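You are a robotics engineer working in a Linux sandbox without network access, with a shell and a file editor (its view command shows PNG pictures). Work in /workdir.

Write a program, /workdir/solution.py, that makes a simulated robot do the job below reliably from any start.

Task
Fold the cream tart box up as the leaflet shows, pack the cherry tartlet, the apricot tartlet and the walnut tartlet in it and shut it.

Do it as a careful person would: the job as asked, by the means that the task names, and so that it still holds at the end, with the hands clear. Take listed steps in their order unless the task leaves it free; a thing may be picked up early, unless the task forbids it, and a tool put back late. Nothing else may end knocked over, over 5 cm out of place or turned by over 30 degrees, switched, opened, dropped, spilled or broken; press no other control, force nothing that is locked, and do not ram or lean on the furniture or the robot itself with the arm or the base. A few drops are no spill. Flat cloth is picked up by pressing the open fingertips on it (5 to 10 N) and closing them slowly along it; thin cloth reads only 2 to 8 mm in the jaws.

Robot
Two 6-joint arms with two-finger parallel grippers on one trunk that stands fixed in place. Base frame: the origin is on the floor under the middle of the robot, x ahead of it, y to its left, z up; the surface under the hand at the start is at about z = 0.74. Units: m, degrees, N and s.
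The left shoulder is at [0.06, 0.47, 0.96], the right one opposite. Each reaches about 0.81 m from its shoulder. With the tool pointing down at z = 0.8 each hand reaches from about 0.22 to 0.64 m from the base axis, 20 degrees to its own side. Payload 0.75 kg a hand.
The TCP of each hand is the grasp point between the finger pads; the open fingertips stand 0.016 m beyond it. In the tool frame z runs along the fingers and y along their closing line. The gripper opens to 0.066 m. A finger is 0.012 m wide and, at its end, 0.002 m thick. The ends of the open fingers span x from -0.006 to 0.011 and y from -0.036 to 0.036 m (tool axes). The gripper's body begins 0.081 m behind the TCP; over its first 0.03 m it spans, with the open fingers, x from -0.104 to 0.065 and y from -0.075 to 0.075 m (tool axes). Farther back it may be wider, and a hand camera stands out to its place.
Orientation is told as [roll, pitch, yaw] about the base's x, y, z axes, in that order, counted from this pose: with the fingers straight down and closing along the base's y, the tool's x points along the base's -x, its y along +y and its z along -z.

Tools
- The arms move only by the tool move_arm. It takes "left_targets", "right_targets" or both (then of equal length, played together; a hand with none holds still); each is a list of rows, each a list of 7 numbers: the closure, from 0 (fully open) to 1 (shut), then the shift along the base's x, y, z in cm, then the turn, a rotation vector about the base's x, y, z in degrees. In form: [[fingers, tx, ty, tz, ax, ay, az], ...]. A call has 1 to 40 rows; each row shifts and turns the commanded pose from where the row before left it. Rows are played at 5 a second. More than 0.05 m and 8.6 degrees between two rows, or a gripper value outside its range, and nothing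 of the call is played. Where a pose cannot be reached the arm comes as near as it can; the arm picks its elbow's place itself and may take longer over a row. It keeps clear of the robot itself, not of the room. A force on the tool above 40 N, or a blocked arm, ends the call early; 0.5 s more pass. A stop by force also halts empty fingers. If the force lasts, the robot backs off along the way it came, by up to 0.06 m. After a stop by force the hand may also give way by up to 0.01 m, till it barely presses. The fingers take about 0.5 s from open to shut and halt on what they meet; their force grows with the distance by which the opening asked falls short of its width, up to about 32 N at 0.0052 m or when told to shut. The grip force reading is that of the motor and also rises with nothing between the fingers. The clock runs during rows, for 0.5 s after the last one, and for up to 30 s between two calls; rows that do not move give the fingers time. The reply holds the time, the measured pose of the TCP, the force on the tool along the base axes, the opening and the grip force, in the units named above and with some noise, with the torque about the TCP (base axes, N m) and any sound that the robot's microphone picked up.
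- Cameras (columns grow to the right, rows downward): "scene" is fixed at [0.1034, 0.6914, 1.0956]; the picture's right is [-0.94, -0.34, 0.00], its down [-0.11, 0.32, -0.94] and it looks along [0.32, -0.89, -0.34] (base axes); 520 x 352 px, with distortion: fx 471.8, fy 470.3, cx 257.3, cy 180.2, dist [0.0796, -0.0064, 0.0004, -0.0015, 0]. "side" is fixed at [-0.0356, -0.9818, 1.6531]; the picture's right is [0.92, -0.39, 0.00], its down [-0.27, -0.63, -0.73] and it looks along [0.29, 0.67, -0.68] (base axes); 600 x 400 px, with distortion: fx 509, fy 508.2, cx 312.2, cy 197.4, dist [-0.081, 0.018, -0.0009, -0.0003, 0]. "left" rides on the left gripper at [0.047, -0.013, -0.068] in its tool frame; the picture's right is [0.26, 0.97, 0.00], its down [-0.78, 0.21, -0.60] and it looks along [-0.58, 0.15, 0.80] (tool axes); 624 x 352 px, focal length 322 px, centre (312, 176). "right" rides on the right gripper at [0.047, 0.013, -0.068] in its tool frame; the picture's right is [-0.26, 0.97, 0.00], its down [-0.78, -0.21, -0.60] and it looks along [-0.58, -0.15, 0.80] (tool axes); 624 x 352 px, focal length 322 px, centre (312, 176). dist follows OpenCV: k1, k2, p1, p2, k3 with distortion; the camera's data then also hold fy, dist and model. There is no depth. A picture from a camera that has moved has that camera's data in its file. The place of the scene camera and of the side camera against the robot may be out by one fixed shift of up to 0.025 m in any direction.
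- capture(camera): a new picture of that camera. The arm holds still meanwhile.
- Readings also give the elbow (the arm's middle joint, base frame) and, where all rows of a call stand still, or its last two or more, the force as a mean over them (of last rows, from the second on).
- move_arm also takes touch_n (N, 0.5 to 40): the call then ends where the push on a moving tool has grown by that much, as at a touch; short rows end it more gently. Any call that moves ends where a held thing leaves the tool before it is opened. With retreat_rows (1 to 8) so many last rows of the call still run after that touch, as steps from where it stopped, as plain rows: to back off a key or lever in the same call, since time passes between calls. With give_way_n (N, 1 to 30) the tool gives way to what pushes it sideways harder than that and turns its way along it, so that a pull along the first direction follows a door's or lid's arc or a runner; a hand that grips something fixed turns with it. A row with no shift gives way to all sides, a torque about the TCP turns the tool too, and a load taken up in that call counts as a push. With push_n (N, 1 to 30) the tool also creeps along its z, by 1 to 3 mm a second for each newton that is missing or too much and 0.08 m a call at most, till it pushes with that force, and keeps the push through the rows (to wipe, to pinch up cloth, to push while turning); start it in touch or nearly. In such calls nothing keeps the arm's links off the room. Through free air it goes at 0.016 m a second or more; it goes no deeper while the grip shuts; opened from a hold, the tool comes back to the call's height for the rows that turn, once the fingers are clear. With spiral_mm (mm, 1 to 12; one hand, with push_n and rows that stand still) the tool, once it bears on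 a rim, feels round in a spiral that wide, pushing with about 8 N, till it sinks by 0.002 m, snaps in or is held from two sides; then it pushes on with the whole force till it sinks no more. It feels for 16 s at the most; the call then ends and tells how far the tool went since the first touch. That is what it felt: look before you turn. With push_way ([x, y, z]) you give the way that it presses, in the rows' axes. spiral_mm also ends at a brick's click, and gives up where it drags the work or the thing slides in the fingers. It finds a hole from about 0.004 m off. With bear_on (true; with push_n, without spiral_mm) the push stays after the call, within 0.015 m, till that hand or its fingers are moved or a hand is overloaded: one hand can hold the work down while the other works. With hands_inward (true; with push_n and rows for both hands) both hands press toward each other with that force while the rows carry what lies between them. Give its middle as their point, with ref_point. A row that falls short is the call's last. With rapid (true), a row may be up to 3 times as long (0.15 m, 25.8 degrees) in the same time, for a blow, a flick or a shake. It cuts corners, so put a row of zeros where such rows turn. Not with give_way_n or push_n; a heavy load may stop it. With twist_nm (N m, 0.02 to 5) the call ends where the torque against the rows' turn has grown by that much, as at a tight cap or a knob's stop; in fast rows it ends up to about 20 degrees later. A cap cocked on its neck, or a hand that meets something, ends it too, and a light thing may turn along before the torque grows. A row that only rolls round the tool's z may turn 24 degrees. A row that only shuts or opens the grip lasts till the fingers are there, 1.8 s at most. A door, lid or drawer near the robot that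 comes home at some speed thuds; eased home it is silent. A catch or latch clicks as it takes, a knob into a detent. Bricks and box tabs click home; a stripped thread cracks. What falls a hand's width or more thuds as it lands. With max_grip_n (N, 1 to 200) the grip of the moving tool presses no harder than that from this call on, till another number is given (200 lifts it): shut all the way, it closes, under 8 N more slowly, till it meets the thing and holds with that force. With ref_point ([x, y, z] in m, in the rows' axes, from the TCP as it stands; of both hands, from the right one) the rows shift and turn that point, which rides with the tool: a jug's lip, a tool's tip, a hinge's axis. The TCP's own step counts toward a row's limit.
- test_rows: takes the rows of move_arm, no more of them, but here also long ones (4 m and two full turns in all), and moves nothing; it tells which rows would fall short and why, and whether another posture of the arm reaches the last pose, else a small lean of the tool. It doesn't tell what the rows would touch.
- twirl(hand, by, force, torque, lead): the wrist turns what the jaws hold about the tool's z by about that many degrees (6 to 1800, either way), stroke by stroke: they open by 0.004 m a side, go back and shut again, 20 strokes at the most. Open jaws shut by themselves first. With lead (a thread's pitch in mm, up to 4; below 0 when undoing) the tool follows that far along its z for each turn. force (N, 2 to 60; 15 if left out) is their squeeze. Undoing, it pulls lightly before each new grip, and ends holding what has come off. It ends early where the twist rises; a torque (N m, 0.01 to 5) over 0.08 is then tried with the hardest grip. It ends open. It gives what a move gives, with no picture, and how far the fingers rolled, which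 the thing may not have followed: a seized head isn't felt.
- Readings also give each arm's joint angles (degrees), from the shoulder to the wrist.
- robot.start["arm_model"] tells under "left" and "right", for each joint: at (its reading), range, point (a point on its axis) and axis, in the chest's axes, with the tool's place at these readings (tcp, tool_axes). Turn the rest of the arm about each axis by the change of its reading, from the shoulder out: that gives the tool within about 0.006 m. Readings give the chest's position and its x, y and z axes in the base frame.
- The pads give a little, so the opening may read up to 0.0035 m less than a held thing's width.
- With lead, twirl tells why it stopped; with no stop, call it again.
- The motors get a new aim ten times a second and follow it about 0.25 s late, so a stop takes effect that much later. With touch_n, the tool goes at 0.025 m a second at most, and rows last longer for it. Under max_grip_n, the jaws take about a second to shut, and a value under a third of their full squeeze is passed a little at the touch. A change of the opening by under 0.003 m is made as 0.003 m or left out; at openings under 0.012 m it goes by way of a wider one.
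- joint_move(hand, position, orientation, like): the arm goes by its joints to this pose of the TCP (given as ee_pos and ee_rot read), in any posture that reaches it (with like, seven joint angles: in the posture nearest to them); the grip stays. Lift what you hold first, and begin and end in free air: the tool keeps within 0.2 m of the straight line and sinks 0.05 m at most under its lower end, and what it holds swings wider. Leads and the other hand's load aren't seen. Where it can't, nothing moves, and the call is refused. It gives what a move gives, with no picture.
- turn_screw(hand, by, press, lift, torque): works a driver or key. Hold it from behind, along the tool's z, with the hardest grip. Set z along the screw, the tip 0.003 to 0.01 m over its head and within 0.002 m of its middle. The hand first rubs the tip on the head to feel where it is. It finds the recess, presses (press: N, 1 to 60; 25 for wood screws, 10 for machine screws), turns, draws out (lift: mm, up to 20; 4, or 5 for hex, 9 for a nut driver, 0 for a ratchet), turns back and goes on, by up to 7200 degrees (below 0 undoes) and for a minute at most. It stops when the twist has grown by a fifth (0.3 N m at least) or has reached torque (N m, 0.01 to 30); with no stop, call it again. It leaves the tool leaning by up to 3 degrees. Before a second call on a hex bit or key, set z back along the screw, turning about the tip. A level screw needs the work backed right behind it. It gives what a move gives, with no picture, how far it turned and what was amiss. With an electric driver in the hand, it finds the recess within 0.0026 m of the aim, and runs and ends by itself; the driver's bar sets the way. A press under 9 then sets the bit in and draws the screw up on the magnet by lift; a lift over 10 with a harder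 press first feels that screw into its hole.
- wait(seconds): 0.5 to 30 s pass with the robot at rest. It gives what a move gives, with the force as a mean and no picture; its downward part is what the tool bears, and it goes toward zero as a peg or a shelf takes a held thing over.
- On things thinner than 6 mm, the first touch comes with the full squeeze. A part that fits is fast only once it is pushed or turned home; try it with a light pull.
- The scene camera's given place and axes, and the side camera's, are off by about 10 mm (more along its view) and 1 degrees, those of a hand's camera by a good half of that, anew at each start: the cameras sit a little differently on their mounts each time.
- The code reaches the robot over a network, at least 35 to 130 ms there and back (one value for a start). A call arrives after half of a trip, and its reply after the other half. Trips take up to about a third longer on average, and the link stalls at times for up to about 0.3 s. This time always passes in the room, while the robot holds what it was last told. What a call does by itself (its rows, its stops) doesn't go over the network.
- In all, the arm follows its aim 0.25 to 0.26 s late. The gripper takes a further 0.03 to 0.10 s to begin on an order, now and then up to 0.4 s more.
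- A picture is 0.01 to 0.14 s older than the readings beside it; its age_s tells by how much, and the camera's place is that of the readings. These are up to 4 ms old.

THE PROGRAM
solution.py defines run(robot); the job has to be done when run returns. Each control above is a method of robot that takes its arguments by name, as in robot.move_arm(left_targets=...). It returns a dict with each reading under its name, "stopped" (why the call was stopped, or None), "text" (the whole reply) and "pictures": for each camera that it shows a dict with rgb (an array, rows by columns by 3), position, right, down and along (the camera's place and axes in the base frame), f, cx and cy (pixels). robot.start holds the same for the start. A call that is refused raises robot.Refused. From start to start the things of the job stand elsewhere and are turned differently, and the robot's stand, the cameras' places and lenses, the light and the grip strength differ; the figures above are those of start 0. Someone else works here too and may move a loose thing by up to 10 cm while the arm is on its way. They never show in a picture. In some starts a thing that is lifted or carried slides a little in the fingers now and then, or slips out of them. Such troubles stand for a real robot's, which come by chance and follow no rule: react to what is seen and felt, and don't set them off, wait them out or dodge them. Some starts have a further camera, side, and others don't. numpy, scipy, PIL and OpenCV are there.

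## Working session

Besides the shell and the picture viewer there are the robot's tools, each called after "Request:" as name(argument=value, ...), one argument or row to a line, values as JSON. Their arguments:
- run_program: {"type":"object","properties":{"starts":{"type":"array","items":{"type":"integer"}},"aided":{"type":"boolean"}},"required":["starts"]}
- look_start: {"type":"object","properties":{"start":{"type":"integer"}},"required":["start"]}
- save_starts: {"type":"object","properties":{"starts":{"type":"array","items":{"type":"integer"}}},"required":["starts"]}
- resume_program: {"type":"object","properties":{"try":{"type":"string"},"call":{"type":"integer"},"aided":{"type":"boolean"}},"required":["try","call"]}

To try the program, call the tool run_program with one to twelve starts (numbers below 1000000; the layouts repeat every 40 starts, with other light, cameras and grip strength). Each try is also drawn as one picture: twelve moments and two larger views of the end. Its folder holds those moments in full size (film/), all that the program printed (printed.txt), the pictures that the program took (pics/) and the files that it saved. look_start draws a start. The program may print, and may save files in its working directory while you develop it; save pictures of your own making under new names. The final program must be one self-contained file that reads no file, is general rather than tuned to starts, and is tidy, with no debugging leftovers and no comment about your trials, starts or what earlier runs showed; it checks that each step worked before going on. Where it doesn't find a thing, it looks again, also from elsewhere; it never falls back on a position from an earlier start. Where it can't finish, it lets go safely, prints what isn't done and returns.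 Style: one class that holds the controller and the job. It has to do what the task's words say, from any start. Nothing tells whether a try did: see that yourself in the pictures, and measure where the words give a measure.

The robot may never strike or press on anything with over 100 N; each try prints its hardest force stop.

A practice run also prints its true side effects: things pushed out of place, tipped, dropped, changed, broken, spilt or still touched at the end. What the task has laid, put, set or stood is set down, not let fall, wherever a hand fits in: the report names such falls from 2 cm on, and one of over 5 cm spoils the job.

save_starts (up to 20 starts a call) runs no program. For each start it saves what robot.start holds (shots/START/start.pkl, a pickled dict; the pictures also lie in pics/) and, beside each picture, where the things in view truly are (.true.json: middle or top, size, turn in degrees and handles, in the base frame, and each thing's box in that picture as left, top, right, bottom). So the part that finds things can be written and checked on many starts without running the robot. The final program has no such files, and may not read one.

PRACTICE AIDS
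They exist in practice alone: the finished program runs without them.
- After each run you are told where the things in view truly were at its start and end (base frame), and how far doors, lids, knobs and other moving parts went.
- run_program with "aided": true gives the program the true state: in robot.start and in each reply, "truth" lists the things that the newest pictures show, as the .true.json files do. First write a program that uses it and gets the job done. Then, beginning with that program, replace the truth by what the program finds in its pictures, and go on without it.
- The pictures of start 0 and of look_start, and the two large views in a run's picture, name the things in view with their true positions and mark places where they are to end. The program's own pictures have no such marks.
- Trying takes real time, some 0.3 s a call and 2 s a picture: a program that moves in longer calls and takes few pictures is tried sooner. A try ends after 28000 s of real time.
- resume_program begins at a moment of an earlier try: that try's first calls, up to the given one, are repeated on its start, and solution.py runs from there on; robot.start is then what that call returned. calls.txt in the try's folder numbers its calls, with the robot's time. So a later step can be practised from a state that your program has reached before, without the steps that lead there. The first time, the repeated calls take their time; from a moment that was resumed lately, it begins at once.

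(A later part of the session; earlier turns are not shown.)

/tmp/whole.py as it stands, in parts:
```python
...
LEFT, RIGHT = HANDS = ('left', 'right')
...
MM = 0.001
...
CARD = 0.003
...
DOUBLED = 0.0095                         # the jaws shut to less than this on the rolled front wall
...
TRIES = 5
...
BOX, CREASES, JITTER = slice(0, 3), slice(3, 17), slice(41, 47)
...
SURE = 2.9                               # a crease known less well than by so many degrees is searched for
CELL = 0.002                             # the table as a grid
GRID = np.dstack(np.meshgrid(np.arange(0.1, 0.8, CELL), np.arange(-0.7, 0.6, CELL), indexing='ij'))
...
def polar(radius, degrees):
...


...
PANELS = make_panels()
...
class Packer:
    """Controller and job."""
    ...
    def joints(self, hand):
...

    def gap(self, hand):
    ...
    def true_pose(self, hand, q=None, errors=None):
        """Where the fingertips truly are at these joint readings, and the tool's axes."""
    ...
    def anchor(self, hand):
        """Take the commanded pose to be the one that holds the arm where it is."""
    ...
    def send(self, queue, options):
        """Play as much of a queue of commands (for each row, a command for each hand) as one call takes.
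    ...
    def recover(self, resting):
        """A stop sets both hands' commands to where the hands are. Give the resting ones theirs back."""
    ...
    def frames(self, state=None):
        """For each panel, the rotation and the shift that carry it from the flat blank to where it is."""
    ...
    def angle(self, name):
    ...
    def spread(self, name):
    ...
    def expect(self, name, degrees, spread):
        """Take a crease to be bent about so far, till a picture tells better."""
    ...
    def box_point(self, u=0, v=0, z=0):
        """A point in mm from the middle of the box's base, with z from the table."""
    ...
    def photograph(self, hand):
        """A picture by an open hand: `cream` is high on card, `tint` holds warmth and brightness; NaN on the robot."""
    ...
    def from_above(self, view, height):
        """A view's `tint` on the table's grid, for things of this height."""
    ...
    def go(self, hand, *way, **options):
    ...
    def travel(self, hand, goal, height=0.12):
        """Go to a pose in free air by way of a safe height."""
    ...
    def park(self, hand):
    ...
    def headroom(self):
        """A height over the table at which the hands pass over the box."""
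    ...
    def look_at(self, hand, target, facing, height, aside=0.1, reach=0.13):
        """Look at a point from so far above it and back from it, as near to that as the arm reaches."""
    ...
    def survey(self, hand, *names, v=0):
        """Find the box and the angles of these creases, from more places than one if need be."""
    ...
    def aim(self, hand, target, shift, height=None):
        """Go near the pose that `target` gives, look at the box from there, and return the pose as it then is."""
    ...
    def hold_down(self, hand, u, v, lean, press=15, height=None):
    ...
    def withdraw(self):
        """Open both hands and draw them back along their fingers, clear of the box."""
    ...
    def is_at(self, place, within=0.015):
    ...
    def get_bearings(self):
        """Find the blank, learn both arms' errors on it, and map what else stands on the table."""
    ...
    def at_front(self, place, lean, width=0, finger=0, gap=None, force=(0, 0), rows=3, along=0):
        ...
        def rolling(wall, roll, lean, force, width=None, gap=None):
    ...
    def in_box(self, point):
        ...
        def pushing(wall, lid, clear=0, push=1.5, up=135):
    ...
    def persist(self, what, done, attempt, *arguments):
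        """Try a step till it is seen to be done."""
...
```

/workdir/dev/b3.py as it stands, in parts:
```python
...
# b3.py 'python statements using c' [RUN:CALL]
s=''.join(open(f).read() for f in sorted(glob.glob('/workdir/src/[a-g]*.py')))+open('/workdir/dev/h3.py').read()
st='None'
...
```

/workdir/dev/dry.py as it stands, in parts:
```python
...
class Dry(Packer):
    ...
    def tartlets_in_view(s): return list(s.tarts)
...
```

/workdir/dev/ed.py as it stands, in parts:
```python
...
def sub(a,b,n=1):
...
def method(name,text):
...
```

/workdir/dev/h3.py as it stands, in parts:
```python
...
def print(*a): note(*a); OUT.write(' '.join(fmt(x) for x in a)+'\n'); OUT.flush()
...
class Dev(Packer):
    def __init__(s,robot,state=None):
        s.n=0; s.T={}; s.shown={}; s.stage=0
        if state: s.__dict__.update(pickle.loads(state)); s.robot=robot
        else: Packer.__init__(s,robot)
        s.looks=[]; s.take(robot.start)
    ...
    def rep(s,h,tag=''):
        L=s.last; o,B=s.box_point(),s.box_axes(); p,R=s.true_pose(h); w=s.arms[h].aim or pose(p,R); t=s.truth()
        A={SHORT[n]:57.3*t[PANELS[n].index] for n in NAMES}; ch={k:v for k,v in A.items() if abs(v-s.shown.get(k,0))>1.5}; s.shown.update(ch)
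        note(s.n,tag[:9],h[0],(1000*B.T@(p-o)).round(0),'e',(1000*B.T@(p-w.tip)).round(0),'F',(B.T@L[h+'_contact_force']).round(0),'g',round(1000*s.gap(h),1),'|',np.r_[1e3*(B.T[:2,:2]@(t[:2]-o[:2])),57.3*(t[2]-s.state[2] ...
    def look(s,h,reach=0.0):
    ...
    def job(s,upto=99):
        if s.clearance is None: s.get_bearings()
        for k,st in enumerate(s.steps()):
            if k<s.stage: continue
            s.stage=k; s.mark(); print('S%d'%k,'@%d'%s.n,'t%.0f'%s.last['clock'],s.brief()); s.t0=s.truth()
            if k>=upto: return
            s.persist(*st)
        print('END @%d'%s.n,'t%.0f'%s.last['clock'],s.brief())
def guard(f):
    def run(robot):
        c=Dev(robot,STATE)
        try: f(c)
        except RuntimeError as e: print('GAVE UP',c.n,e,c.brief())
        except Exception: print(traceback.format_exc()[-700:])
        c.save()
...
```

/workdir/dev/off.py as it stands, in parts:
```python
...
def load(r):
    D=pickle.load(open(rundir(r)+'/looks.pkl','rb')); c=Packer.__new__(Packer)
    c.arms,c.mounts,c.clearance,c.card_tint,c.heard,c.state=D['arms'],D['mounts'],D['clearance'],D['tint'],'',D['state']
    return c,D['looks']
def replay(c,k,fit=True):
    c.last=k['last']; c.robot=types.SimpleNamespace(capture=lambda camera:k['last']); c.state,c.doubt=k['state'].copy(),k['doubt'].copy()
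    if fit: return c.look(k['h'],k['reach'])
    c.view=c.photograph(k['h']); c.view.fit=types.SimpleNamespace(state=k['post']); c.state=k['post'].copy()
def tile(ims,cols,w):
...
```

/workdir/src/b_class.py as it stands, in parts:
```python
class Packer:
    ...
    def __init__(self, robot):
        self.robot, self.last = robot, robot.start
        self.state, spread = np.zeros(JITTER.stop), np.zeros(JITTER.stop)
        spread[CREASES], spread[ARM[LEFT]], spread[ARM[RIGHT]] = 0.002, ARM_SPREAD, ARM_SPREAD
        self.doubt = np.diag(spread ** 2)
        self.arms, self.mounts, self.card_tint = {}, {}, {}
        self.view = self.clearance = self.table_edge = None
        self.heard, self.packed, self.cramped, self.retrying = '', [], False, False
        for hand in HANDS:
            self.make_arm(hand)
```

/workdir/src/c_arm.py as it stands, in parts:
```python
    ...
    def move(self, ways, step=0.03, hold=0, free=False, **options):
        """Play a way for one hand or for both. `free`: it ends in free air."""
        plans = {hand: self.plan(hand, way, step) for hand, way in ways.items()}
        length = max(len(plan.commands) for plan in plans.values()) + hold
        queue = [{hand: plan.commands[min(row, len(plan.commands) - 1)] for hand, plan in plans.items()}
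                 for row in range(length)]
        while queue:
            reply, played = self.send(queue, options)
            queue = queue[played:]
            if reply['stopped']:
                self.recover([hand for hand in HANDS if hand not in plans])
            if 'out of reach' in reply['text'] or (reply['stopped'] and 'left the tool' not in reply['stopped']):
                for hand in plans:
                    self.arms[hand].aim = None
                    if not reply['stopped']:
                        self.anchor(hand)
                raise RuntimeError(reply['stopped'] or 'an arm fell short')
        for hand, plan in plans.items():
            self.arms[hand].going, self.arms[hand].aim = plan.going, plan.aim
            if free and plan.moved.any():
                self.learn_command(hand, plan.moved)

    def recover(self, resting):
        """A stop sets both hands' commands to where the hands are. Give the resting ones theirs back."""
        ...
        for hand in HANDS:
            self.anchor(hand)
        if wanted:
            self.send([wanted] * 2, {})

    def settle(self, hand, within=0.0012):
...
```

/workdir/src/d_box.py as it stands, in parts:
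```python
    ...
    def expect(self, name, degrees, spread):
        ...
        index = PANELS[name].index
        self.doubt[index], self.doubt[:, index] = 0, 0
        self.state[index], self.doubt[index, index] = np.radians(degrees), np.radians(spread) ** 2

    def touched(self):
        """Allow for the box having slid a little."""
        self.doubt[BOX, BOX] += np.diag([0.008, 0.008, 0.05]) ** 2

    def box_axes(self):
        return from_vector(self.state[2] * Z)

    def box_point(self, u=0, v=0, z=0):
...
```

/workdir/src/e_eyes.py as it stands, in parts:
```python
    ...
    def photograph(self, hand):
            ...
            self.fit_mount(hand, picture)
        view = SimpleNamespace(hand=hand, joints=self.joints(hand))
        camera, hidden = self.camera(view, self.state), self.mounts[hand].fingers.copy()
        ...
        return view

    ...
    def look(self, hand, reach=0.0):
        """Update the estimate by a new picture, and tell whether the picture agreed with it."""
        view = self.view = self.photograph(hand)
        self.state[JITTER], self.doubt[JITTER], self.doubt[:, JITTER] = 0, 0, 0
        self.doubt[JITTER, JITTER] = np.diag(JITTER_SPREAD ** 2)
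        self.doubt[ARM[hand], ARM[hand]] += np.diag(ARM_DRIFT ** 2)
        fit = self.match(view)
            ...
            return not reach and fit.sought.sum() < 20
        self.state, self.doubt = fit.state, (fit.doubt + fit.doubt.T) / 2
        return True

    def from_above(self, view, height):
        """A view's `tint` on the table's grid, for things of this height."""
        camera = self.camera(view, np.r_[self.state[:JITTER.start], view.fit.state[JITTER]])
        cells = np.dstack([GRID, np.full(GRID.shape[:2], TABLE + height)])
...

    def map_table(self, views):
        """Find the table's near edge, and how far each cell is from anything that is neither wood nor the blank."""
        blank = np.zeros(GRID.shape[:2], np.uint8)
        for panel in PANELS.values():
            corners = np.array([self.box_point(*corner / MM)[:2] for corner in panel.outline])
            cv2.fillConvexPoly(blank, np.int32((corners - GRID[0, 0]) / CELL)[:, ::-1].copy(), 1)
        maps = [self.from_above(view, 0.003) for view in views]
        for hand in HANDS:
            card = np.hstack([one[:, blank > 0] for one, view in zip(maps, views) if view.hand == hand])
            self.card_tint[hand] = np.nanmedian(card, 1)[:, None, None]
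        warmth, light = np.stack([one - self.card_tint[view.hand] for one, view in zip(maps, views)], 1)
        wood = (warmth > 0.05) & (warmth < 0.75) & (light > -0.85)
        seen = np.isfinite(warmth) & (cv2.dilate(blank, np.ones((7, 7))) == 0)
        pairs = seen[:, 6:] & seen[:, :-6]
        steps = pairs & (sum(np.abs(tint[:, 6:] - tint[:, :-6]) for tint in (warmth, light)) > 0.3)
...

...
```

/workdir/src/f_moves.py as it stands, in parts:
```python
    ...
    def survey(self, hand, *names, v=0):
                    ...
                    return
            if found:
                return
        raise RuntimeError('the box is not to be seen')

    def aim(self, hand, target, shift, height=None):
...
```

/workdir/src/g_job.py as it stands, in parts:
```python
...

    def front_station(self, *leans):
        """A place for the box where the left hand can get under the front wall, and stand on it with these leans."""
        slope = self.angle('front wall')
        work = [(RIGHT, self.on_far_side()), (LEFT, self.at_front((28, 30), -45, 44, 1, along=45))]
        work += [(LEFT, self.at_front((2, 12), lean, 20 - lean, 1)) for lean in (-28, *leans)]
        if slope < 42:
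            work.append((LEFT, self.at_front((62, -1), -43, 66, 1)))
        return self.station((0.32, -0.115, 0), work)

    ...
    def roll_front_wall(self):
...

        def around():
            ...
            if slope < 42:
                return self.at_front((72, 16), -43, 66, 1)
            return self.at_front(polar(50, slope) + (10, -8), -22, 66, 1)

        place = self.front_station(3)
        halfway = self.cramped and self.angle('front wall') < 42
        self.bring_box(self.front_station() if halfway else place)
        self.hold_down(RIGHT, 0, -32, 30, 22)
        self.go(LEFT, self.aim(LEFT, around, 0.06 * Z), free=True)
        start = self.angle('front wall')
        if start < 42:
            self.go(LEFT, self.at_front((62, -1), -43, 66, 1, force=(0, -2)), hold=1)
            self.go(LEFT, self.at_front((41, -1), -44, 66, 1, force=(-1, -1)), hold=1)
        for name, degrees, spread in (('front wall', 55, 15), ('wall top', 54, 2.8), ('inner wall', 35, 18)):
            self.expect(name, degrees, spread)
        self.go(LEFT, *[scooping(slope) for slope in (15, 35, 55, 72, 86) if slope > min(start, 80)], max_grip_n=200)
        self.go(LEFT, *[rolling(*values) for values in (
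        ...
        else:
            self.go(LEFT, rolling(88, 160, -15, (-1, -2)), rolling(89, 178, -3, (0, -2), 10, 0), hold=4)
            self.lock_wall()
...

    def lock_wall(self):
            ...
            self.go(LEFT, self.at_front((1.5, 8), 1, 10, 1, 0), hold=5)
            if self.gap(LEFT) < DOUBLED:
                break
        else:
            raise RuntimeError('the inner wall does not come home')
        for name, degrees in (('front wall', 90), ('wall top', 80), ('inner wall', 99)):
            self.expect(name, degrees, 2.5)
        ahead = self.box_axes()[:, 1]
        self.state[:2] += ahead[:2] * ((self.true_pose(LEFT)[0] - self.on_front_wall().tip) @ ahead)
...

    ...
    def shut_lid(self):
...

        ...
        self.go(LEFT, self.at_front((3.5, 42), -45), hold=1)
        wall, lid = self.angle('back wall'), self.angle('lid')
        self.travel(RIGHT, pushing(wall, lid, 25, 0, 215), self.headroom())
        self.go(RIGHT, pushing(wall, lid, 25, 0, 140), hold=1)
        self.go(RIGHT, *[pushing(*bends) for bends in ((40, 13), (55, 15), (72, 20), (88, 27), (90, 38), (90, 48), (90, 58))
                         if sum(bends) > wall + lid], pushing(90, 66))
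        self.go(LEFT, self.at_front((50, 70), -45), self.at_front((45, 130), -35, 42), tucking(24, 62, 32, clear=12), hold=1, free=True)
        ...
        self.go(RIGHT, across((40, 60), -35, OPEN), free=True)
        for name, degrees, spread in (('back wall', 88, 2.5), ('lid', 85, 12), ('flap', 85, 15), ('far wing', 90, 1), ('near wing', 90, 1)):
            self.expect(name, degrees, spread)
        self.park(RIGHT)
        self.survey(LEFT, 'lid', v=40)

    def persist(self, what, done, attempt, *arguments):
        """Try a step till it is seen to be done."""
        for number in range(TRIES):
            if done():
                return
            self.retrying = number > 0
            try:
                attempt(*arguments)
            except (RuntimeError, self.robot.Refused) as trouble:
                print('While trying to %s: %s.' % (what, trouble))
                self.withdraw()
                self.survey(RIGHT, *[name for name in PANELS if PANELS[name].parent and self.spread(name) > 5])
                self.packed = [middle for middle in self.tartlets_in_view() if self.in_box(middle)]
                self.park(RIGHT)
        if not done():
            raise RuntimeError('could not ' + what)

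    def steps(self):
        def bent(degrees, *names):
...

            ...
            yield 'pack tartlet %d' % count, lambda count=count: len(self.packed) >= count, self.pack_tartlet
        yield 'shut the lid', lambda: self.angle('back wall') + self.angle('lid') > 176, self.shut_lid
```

View /workdir/v/a.png

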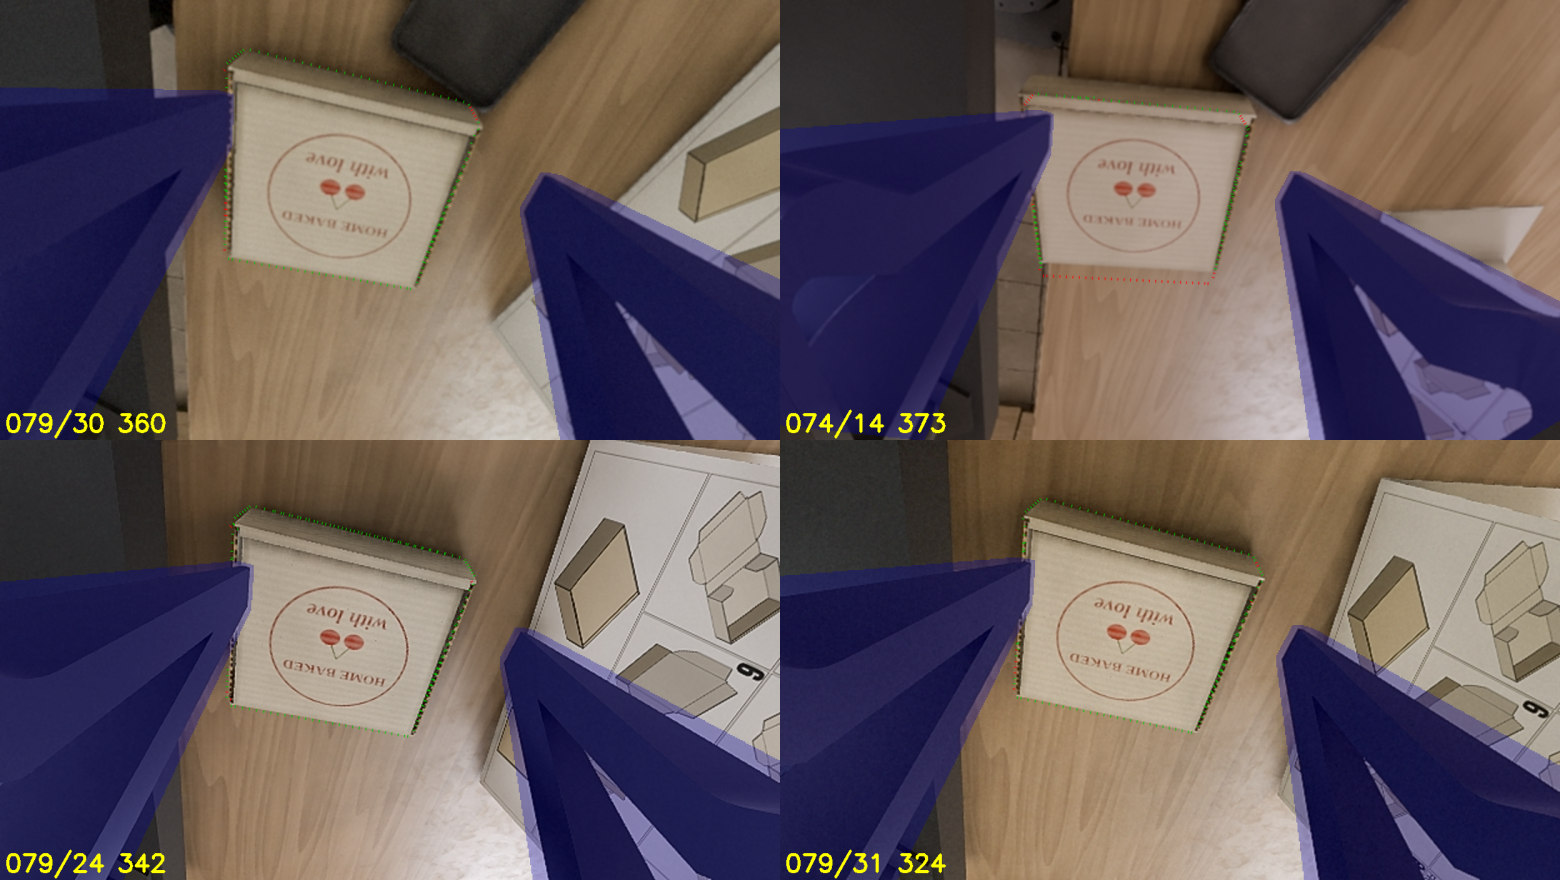

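```bash
cd /workdir && mkdir -p old/s079 && cp src/* old/s079/ && cat dev/ed.py && cat > dev/e52.py <<'E'
from ed import *
sub("""        halfway = self.cramped and self.angle('front wall') < 42
""","""        low = self.angle('front wall') < 42
        halfway = self.cramped and low
""")
sub("""            slope = self.angle('front wall')
            if slope < 42:
                return self.at_front((72, 16), -43, 66, 1)
            return self.at_front(polar(50, slope) + (10, -8), -22, 66, 1)
""","""            if low:
                return self.at_front((72, 16), -43, 66, 1)
            return self.at_front(polar(50, self.angle('front wall')) + (10, -8), -22, 66, 1)
""")
sub("""        self.hold_down(RIGHT, 0, -32, 30, 22)
        self.go(LEFT, self.aim(LEFT, around, 0.06 * Z), free=True)
        start = self.angle('front wall')
        if start < 42:
""","""        self.hold_down(RIGHT, 0, -32, 30, 20)
        self.go(LEFT, self.aim(LEFT, around, 0.06 * Z + 0.028 * Y * low), free=True)
        start = self.angle('front wall')
        if low:
""")
sub("""        for name, degrees, spread in (('front wall', 55, 15), ('wall top', 54, 2.8), ('inner wall', 35, 18)):
            self.expect(name, degrees, spread)
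""","""        self.expect_wall(51, 58, 20, 5)
""")
sub("""            self.go(LEFT, rolling(88, 160, -15, (-1, -2)),""","""            self.expect_wall(80, 75, 80, 12)
            self.go(LEFT, rolling(88, 160, -15, (-1, -2)),""")
sub("""            if self.gap(LEFT) < DOUBLED:
                break""","""            if 2 * CARD < self.gap(LEFT) < DOUBLED:
                break""")
sub("""        for name, degrees in (('front wall', 90), ('wall top', 80), ('inner wall', 99)):
            self.expect(name, degrees, 2.5)
""","""        self.expect_wall(90, 81, 98, 2.5)
""")
sub("""        self.hold_down(RIGHT, 0, -32, 30, 22)
        self.take""","""        self.hold_down(RIGHT, 0, -32, 30, 20)
        self.take""")
sub("""    def front_station(self""","""    def expect_wall(self, wall, top, inner, spread):
        self.expect('front wall', wall, spread)
        self.expect('wall top', top, 2.5)
        self.expect('inner wall', inner, spread)

    def front_station(self""")
sub("""        self.state[index], self.doubt[index, index] = np.radians(degrees), np.radians(spread) ** 2
""","""        self.state[index], self.doubt[index, index] = np.radians(degrees), np.radians(spread) ** 2
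        if spread > SURE:
            self.worked.add(name)

    def loosen(self):
        \"\"\"Allow for the creases that this step has worked on being bent quite otherwise than was meant.\"\"\"
        for name in self.worked:
            self.expect(name, self.angle(name), max(self.spread(name), 0.25 * self.angle(name), 12))
""")
sub("""            if found:
                return
        raise RuntimeError('the box is not to be seen')""","""            if found:
                return
            self.loosen()
        raise RuntimeError('the box is not to be seen')""")
sub("""        self.heard, self.packed, self.cramped, self.retrying = '', [], False, False
""","""        self.heard, self.packed, self.worked = '', [], set()
        self.cramped = self.retrying = False
""")
sub("""        while queue:
            reply, played = self.send(queue, options)
            queue = queue[played:]
            if reply['stopped']:
                self.recover([hand for hand in HANDS if hand not in plans])
            if 'out of reach' in reply['text'] or (reply['stopped'] and 'left the tool' not in reply['stopped']):
                for hand in plans:
                    self.arms[hand].aim = None
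                    if not reply['stopped']:
                        self.anchor(hand)
                raise RuntimeError(reply['stopped'] or 'an arm fell short')
        for hand, plan in plans.items():
            self.arms[hand].going, self.arms[hand].aim = plan.going, plan.aim
""","""        resting = [hand for hand in HANDS if hand not in plans]
        harmless = ['left the tool'] + ['(%s hand)' % hand for hand in resting]
        while queue:
            reply, played = self.send(queue, options)
            queue, stop = queue[played:], reply['stopped']
            if stop:
                self.recover(resting)
            if 'out of reach' in reply['text'] or (stop and not any(words in stop for words in harmless)):
                for hand in plans:
                    self.arms[hand].aim = None
                    if not stop:
                        self.anchor(hand)
                raise RuntimeError(stop or 'an arm fell short')
        for hand, plan in plans.items():
            self.arms[hand].going, self.arms[hand].aim = plan.going, plan.aim
            if np.linalg.norm(self.true_pose(hand)[0] - plan.aim.tip) > 0.025:
                raise RuntimeError('the %s hand is held up' % hand)
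""")
sub("""        if wanted:
            self.send([wanted] * 2, {})
""","""        if wanted and self.send([wanted] * 2, {})[0]['stopped']:
            self.recover([])
""")
sub("""        for name, degrees, spread in (('back wall', 88, 2.5), ('lid', 85, 12), ('flap', 85, 15), ('far wing', 90, 1), ('near wing', 90, 1)):
            self.expect(name, degrees, spread)
        self.park(RIGHT)
        self.survey(LEFT, 'lid', v=40)
""","""        for name in ('back wall', 'lid', 'flap', 'far wing', 'near wing', 'far back ear', 'near back ear'):
            self.expect(name, 90, 1.5)
        self.park(LEFT)
        if not self.look_at(RIGHT, self.box_point(0, 30, 50), Y, 0.09, 0.3) or self.view.fit.share < 0.75:
            raise RuntimeError('the box does not look shut')
""")
sub("""        wall, lid = self.angle('back wall'), self.angle('lid')
        self.travel(RIGHT, pushing(wall, lid, 25, 0, 215), self.headroom())
""","""        wall, lid = self.angle('back wall'), self.angle('lid')
        self.travel(RIGHT, pushing(wall, lid, 25, 0, 215), self.headroom())
        self.expect('back wall', 65, 12)
        self.expect('lid', 55, 16)
""")
method('persist','''    def persist(self, what, done, attempt, *arguments):
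        """Try a step till it is seen to be done."""
        for number in range(TRIES):
            if done():
                return
            self.retrying, self.worked = number > 0, set()
            try:
                attempt(*arguments)
            except (RuntimeError, self.robot.Refused) as trouble:
                print('While trying to %s: %s.' % (what, trouble))
                self.withdraw()
                self.loosen()
                self.survey(RIGHT, *self.worked)
                self.packed = [middle for middle in self.tartlets_in_view() if self.in_box(middle)]
                self.park(RIGHT)
        if not done():
            raise RuntimeError('could not ' + what)
''')
E
PYTHONPATH=dev python3 dev/e52.py && cat dev/dry.py | head -60
```

```text
import re,glob
def find(a):
    fs=[f for f in glob.glob('/workdir/src/*.py') if a in open(f).read()]
    assert len(fs)==1,(fs,a); return fs[0]
def sub(a,b,n=1):
    f=find(a); s=open(f).read(); assert n==0 or s.count(a)==n,(s.count(a),a); open(f,'w').write(s.replace(a,b))
def method(name,text):
    f=find('\n    def %s('%name); s=open(f).read(); a=s.index('\n    def %s('%name)+1
    m=re.search(r'\n\n(    def |    @|    # ---|\S)',s[a:]); b=a+m.start()+1 if m else len(s)
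    text=text.strip('\n')
    open(f,'w').write(s[:a]+text+'\n'+s[b:] if text else s[:a-1]+s[b:])
# kinematic dry run of the whole job on the true layouts
exec(open('/workdir/dev/off.py').read())
import traceback,os
LAY=json.load(open('/workdir/dev/lay.json'))
def rect(c,yaw,hx,hy):
    d=(GRID-c)@from_vector(np.radians(yaw)*Z)[:2,:2]; return (np.abs(d[...,0])<hx)&(np.abs(d[...,1])<hy)
def body(tip,axes,gap):
    P=[(x,s*y,-up) for s in(-1,0,1) for up,y,xs in((0,gap/2+.003,(-.005,.005)),(.035,gap/2+.02,(-.018,.013)),(.065,gap/2+.033,(-.03,.02)),(.097,.075,(-.108,-.05,0,.06)),(.13,.075,(-.108,-.05,0,.06)),(.2,.045,(-.045,.045))) for x in xs if s or up>.07]
    return tip+np.array(P)@axes.T
class Dry(Packer):
    def __init__(s,n):
        st=dict(pickle.load(open(f'/workdir/shots/{n}/start.pkl','rb'))); Packer.__init__(s,types.SimpleNamespace(start=st,Refused=KeyError)); L=s.L=LAY[str(n)]
        s.state[:3]=*L['box'][:2],np.radians(L['box'][2]); s.tarts=[np.r_[t,TABLE] for t in L['tarts']]; s.W={}; s.rows=0; s.calls=0; s.places=[]
        P=s.box_points(); lf=np.clip(P[:,0].max()+0.015,0.51,0.65)
        s.tray=rect(L['tray'][:2],L['tray'][2],.055,.13); taken=np.uint8(s.tray|rect((lf+.1,L['box'][1]-.03),0,.1,.21))
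        s.clearance=CELL*(cv2.distanceTransform(1-taken,cv2.DIST_L2,5)-cv2.distanceTransform(taken,cv2.DIST_L2,5)); s.table_edge=.265 if n==15 else .23 if L['box'][0]>.385 else .18
    def warn(s,k,v,big=True):
        k=(s.tag,k); s.W[k]=(max if big else min)(s.W.get(k,v),v)
    def call(s,*a,**k): s.calls+=1
    def joints_for(s,h,tip,axes,q):
        r=Packer.joints_for(s,h,tip,axes,q); s.Q.append((r,tip,axes)); return r
    def move(s,ways,step=0.03,hold=0,**k):
        st=[f.name for f in traceback.extract_stack()]; s.tag='.'.join(x[:9] for x in [x for x in st[2:] if x not in('go','move','travel')][:2]); s.calls+=1
        for h,w in ways.items():
            s.Q=[]; p=s.plan(h,w,step); a=s.arms[h]; a.going,a.aim,a.closure=p.going,p.aim,p.commands[-1][2]; q0=s.joints(h); s.rows+=len(s.Q)+hold
            o=LEFT if h==RIGHT else RIGHT; O=body(*s.true_pose(o),OPEN*(1-s.arms[o].closure)); B=s.box_points()
            for (q,tip,axes),cm in zip(s.Q,p.commands):
                d=np.degrees(q); tcp=tip-axes@TIP; H=body(tip,axes,OPEN*(1-cm[2]))
                if d[4]<9: s.warn(h[0]+'j5',d[4],False)
                if d[4]>119: s.warn(h[0]+'j5',d[4])
                if max(abs(d[3]),abs(d[5]))>160: s.warn(h[0]+'j46',max(abs(d[3]),abs(d[5])))
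                if d[2]<18 or d[2]>166: s.warn(h[0]+'elbow',d[2],d[2]>90)
                if np.abs(q-q0).max()>0.45: s.warn(h[0]+'jump',57*np.abs(q-q0).max())
                q0=q; v=np.interp(tcp[2],*KEEP_OUT)-tcp[0]
                if v>0.003 and tcp[2]<0.9: s.warn(h[0]+'keep',1e3*v)
                dd=np.linalg.norm(H[:,None]-O,axis=2).min()
                if dd<0.03 and len(ways)==1: s.warn('hands',1e3*dd,False)
                c=sample(s.clearance,((H[None,:,:2]-GRID[0,0])/CELL)[...,::-1])[0]; low=H[:,2]<TABLE+.026
                if 'pack' not in s.tag and low.any() and np.nanmin(c[low])<0.004: s.warn(h[0]+'obst',1e3*np.nanmin(c[low]),False)
                if H[:,2].min()<TABLE-.006: s.warn(h[0]+'table',1e3*(TABLE-H[:,2].min()))
                if 'travel' in st:
                    dd=np.linalg.norm(H[:,None]-B[B[:,2]>TABLE+.01],axis=2).min(initial=1)
                    if dd<0.012: s.warn(h[0]+'box',1e3*dd,False)
            J=np.zeros(7); J[JOINTS]=np.degrees(q); s.last[h+'_joint angles']=J
            s.last[h+'_finger_gap']=max(OPEN*(1-a.closure),0.044 if 'pinch' in s.tag or 'pack' in s.tag else 0.002)
        if 'press_tab' in s.tag: s.heard='click click'
    def look(s,h,reach=0):
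        s.calls+=1; s.doubt[:]=np.eye(len(s.state))*1e-6; P=s.box_points(); m=np.abs(P[:,2]-TABLE-.045)<.03
        if m.any() and P[m,0].min()<.2: s.warn('trunk',1e3*P[m,0].min(),False)
        return True
    def sweep(s,place):
        a=s.state[:3].copy(); s.places.append('%s:%d,%d,%d'%(s.stage,*(np.array(place)*[1e3,1e3,57.3]).round())); cs=[]
        for t in np.linspace(0,1,8):
            s.state[:3]=a+t*(place-a); P=s.box_points(); P=P[P[:,2]<TABLE+.026]
            cs.append(np.nanmin(sample(s.clearance,((P[None,:,:2]-GRID[0,0])/CELL)[...,::-1])))
        if min(cs)<min(.006,cs[0]-.001): s.warn('sweep',1e3*min(cs),False)
        s.state[:3]=a
    def carry_box(s,h,place): s.sweep(place); Packer.carry_box(s,h,place)
    def drag_blank(s,place): s.sweep(place); Packer.drag_blank(s,place)
    def tartlets_in_view(s): return list(s.tarts)
```

```bash
cd /workdir && cat > dev/e53.py <<'E'
from ed import *
sub("""        yield 'shut the lid', lambda: self.angle('back wall') + self.angle('lid') > 176, self.shut_lid
""","""        yield 'shut the lid', lambda: self.angle('back wall') + self.angle('lid') > 176, self.shut_lid

    def work(self):
        \"\"\"Do the job. Where that fails, let go and say what is left to do.\"\"\"
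        steps = list(self.steps())
        try:
            self.get_bearings()
            while steps:
                self.persist(*steps[0])
                steps.pop(0)
            print('The box is folded, packed and shut.')
        except (RuntimeError, self.robot.Refused) as trouble:
            print('Stopped: %s. Not done: %s.' % (trouble, '; '.join(step[0] for step in steps)))
        self.withdraw()
""")
sub("""        blank = np.zeros(GRID.shape[:2], np.uint8)
        for panel in PANELS.values():
            corners = np.array([self.box_point(*corner / MM)[:2] for corner in panel.outline])
            cv2.fillConvexPoly(blank, np.int32((corners - GRID[0, 0]) / CELL)[:, ::-1].copy(), 1)
        maps = [self.from_above(view, 0.003) for view in views]
        for hand in HANDS:
            card = np.hstack([one[:, blank > 0] for one, view in zip(maps, views) if view.hand == hand])
            self.card_tint[hand] = np.nanmedian(card, 1)[:, None, None]
        warmth, light = np.stack([one - self.card_tint[view.hand] for one, view in zip(maps, views)], 1)
        wood = (warmth > 0.05) & (warmth < 0.75) & (light > -0.85)
        seen = np.isfinite(warmth) & (cv2.dilate(blank, np.ones((7, 7))) == 0)
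""","""        maps, blanks = [self.from_above(view, 0.003) for view in views], [self.blank_cells(view) for view in views]
        for hand in HANDS:
            card = np.hstack([one[:, blank > 0] for one, blank, view in zip(maps, blanks, views) if view.hand == hand])
            self.card_tint[hand] = np.nanmedian(card, 1)[:, None, None]
        warmth, light = np.stack([one - self.card_tint[view.hand] for one, view in zip(maps, views)], 1)
        wood = (warmth > 0.05) & (warmth < 0.75) & (light > -0.85)
        seen = np.isfinite(warmth) & [cv2.dilate(blank, np.ones((7, 7))) == 0 for blank in blanks]
""")
sub("""    def map_table(self, views):""","""    def blank_cells(self, view):
        \"\"\"The cells that the flat blank covered when a view was taken.\"\"\"
        cells = np.zeros(GRID.shape[:2], np.uint8)
        rotations, shifts = self.frames(self.state if self.is_at(view.state[BOX], 0.025) else view.state)
        for panel in PANELS.values():
            corners = panel.outline @ rotations[0, :2, :2].T + shifts[0, :2]
            cv2.fillConvexPoly(cells, np.int32((corners - GRID[0, 0]) / CELL)[:, ::-1].copy(), 1)
        return cells

    def map_table(self, views):""")
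sub("""        view = SimpleNamespace(hand=hand, joints=self.joints(hand))""","""        view = SimpleNamespace(hand=hand, joints=self.joints(hand), state=self.state.copy())""")
sub("""        self.state, self.doubt = fit.state, (fit.doubt + fit.doubt.T) / 2
""","""        self.state, self.doubt, view.state = fit.state, (fit.doubt + fit.doubt.T) / 2, fit.state.copy()
""")
sub("""        view = self.view = self.photograph(hand)
        self.state[JITTER], self.doubt[JITTER], self.doubt[:, JITTER] = 0, 0, 0
""","""        self.state[JITTER], self.doubt[JITTER], self.doubt[:, JITTER] = 0, 0, 0
        view = self.view = self.photograph(hand)
""")
sub("view.fit.state[JITTER]","view.state[JITTER]")
open('/workdir/src/h_run.py','w').write('''

def run(robot):
    Packer(robot).work()
''')
E
PYTHONPATH=dev python3 dev/e53.py && python3 - <<'E'
s=open('/workdir/dev/h3.py').read()
s=s.replace("        if state: s.__dict__.update(pickle.loads(state)); s.robot=robot","        if state: s.worked=set(); s.__dict__.update(pickle.loads(state)); s.robot=robot")
s=s.replace("""' '.join('%s=%.0f'%kv for kv in ch.items()))""","""' '.join('%s=%.0f'%kv for kv in ch.items()),'OF%.0f'%OF if (OF:=np.linalg.norm(L[(LEFT if h==RIGHT else RIGHT)+'_contact_force']))>30 else '')""")
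s=s.replace("""        print('END @%d'%s.n""","""        s.withdraw(); print('END @%d'%s.n""")
open('/workdir/dev/h3.py','w').write(s)
s=open('/workdir/dev/off.py').read()
s=s.replace("    return c,D['looks']","    c.retrying=False; c.worked=set()\n    return c,D['looks']")
s=s.replace("c.view.fit=types.SimpleNamespace(state=k['post']);","c.view.fit=types.SimpleNamespace(state=k['post']); c.view.state=k['post'];")
open('/workdir/dev/off.py','w').write(s)
s=open('/workdir/dev/dry.py').read()
s=s.replace("        s.calls+=1; s.doubt[:]","        s.view=types.SimpleNamespace(fit=types.SimpleNamespace(share=1)); s.calls+=1; s.doubt[:]")
open('/workdir/dev/dry.py','w').write(s)
E
python3 dev/dry.py 2 14 30 | cut -c1-400; python3 dev/b3.py 'TRIES=3; c.job()'
```

```text
2 | roll_fron/lobst=-4 roll_fron.lock_wall/FAIL inner=0
14 | fold_side.bend_side/rjump=32 crease_wa/lobst=-2 roll_fron.bring_box/sweep=-7 roll_fron.lock_wall/FAIL inner=0
30 | park/sweep=5 roll_fron.lock_wall/FAIL inner=0
196 1473
```

```bash
cd /workdir && sed -i "s/or 'pack' in s.tag else 0.002)/or 'pack' in s.tag else 0.008 if 'lock_wall' in s.tag else 0.002)/" dev/dry.py && python3 dev/dry.py 2 14 30 3 | cut -c1-400
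```

```text
2 | roll_fron/lobst=-4
14 | fold_side.bend_side/rjump=32 crease_wa/lobst=-2 roll_fron.bring_box/sweep=-7 raise_lid.take_fron/sweep=5 fold_on_l.roll_in/rj46=170 shut_lid/ljump=26
30 | park/sweep=5
3 | 
288 2285
```

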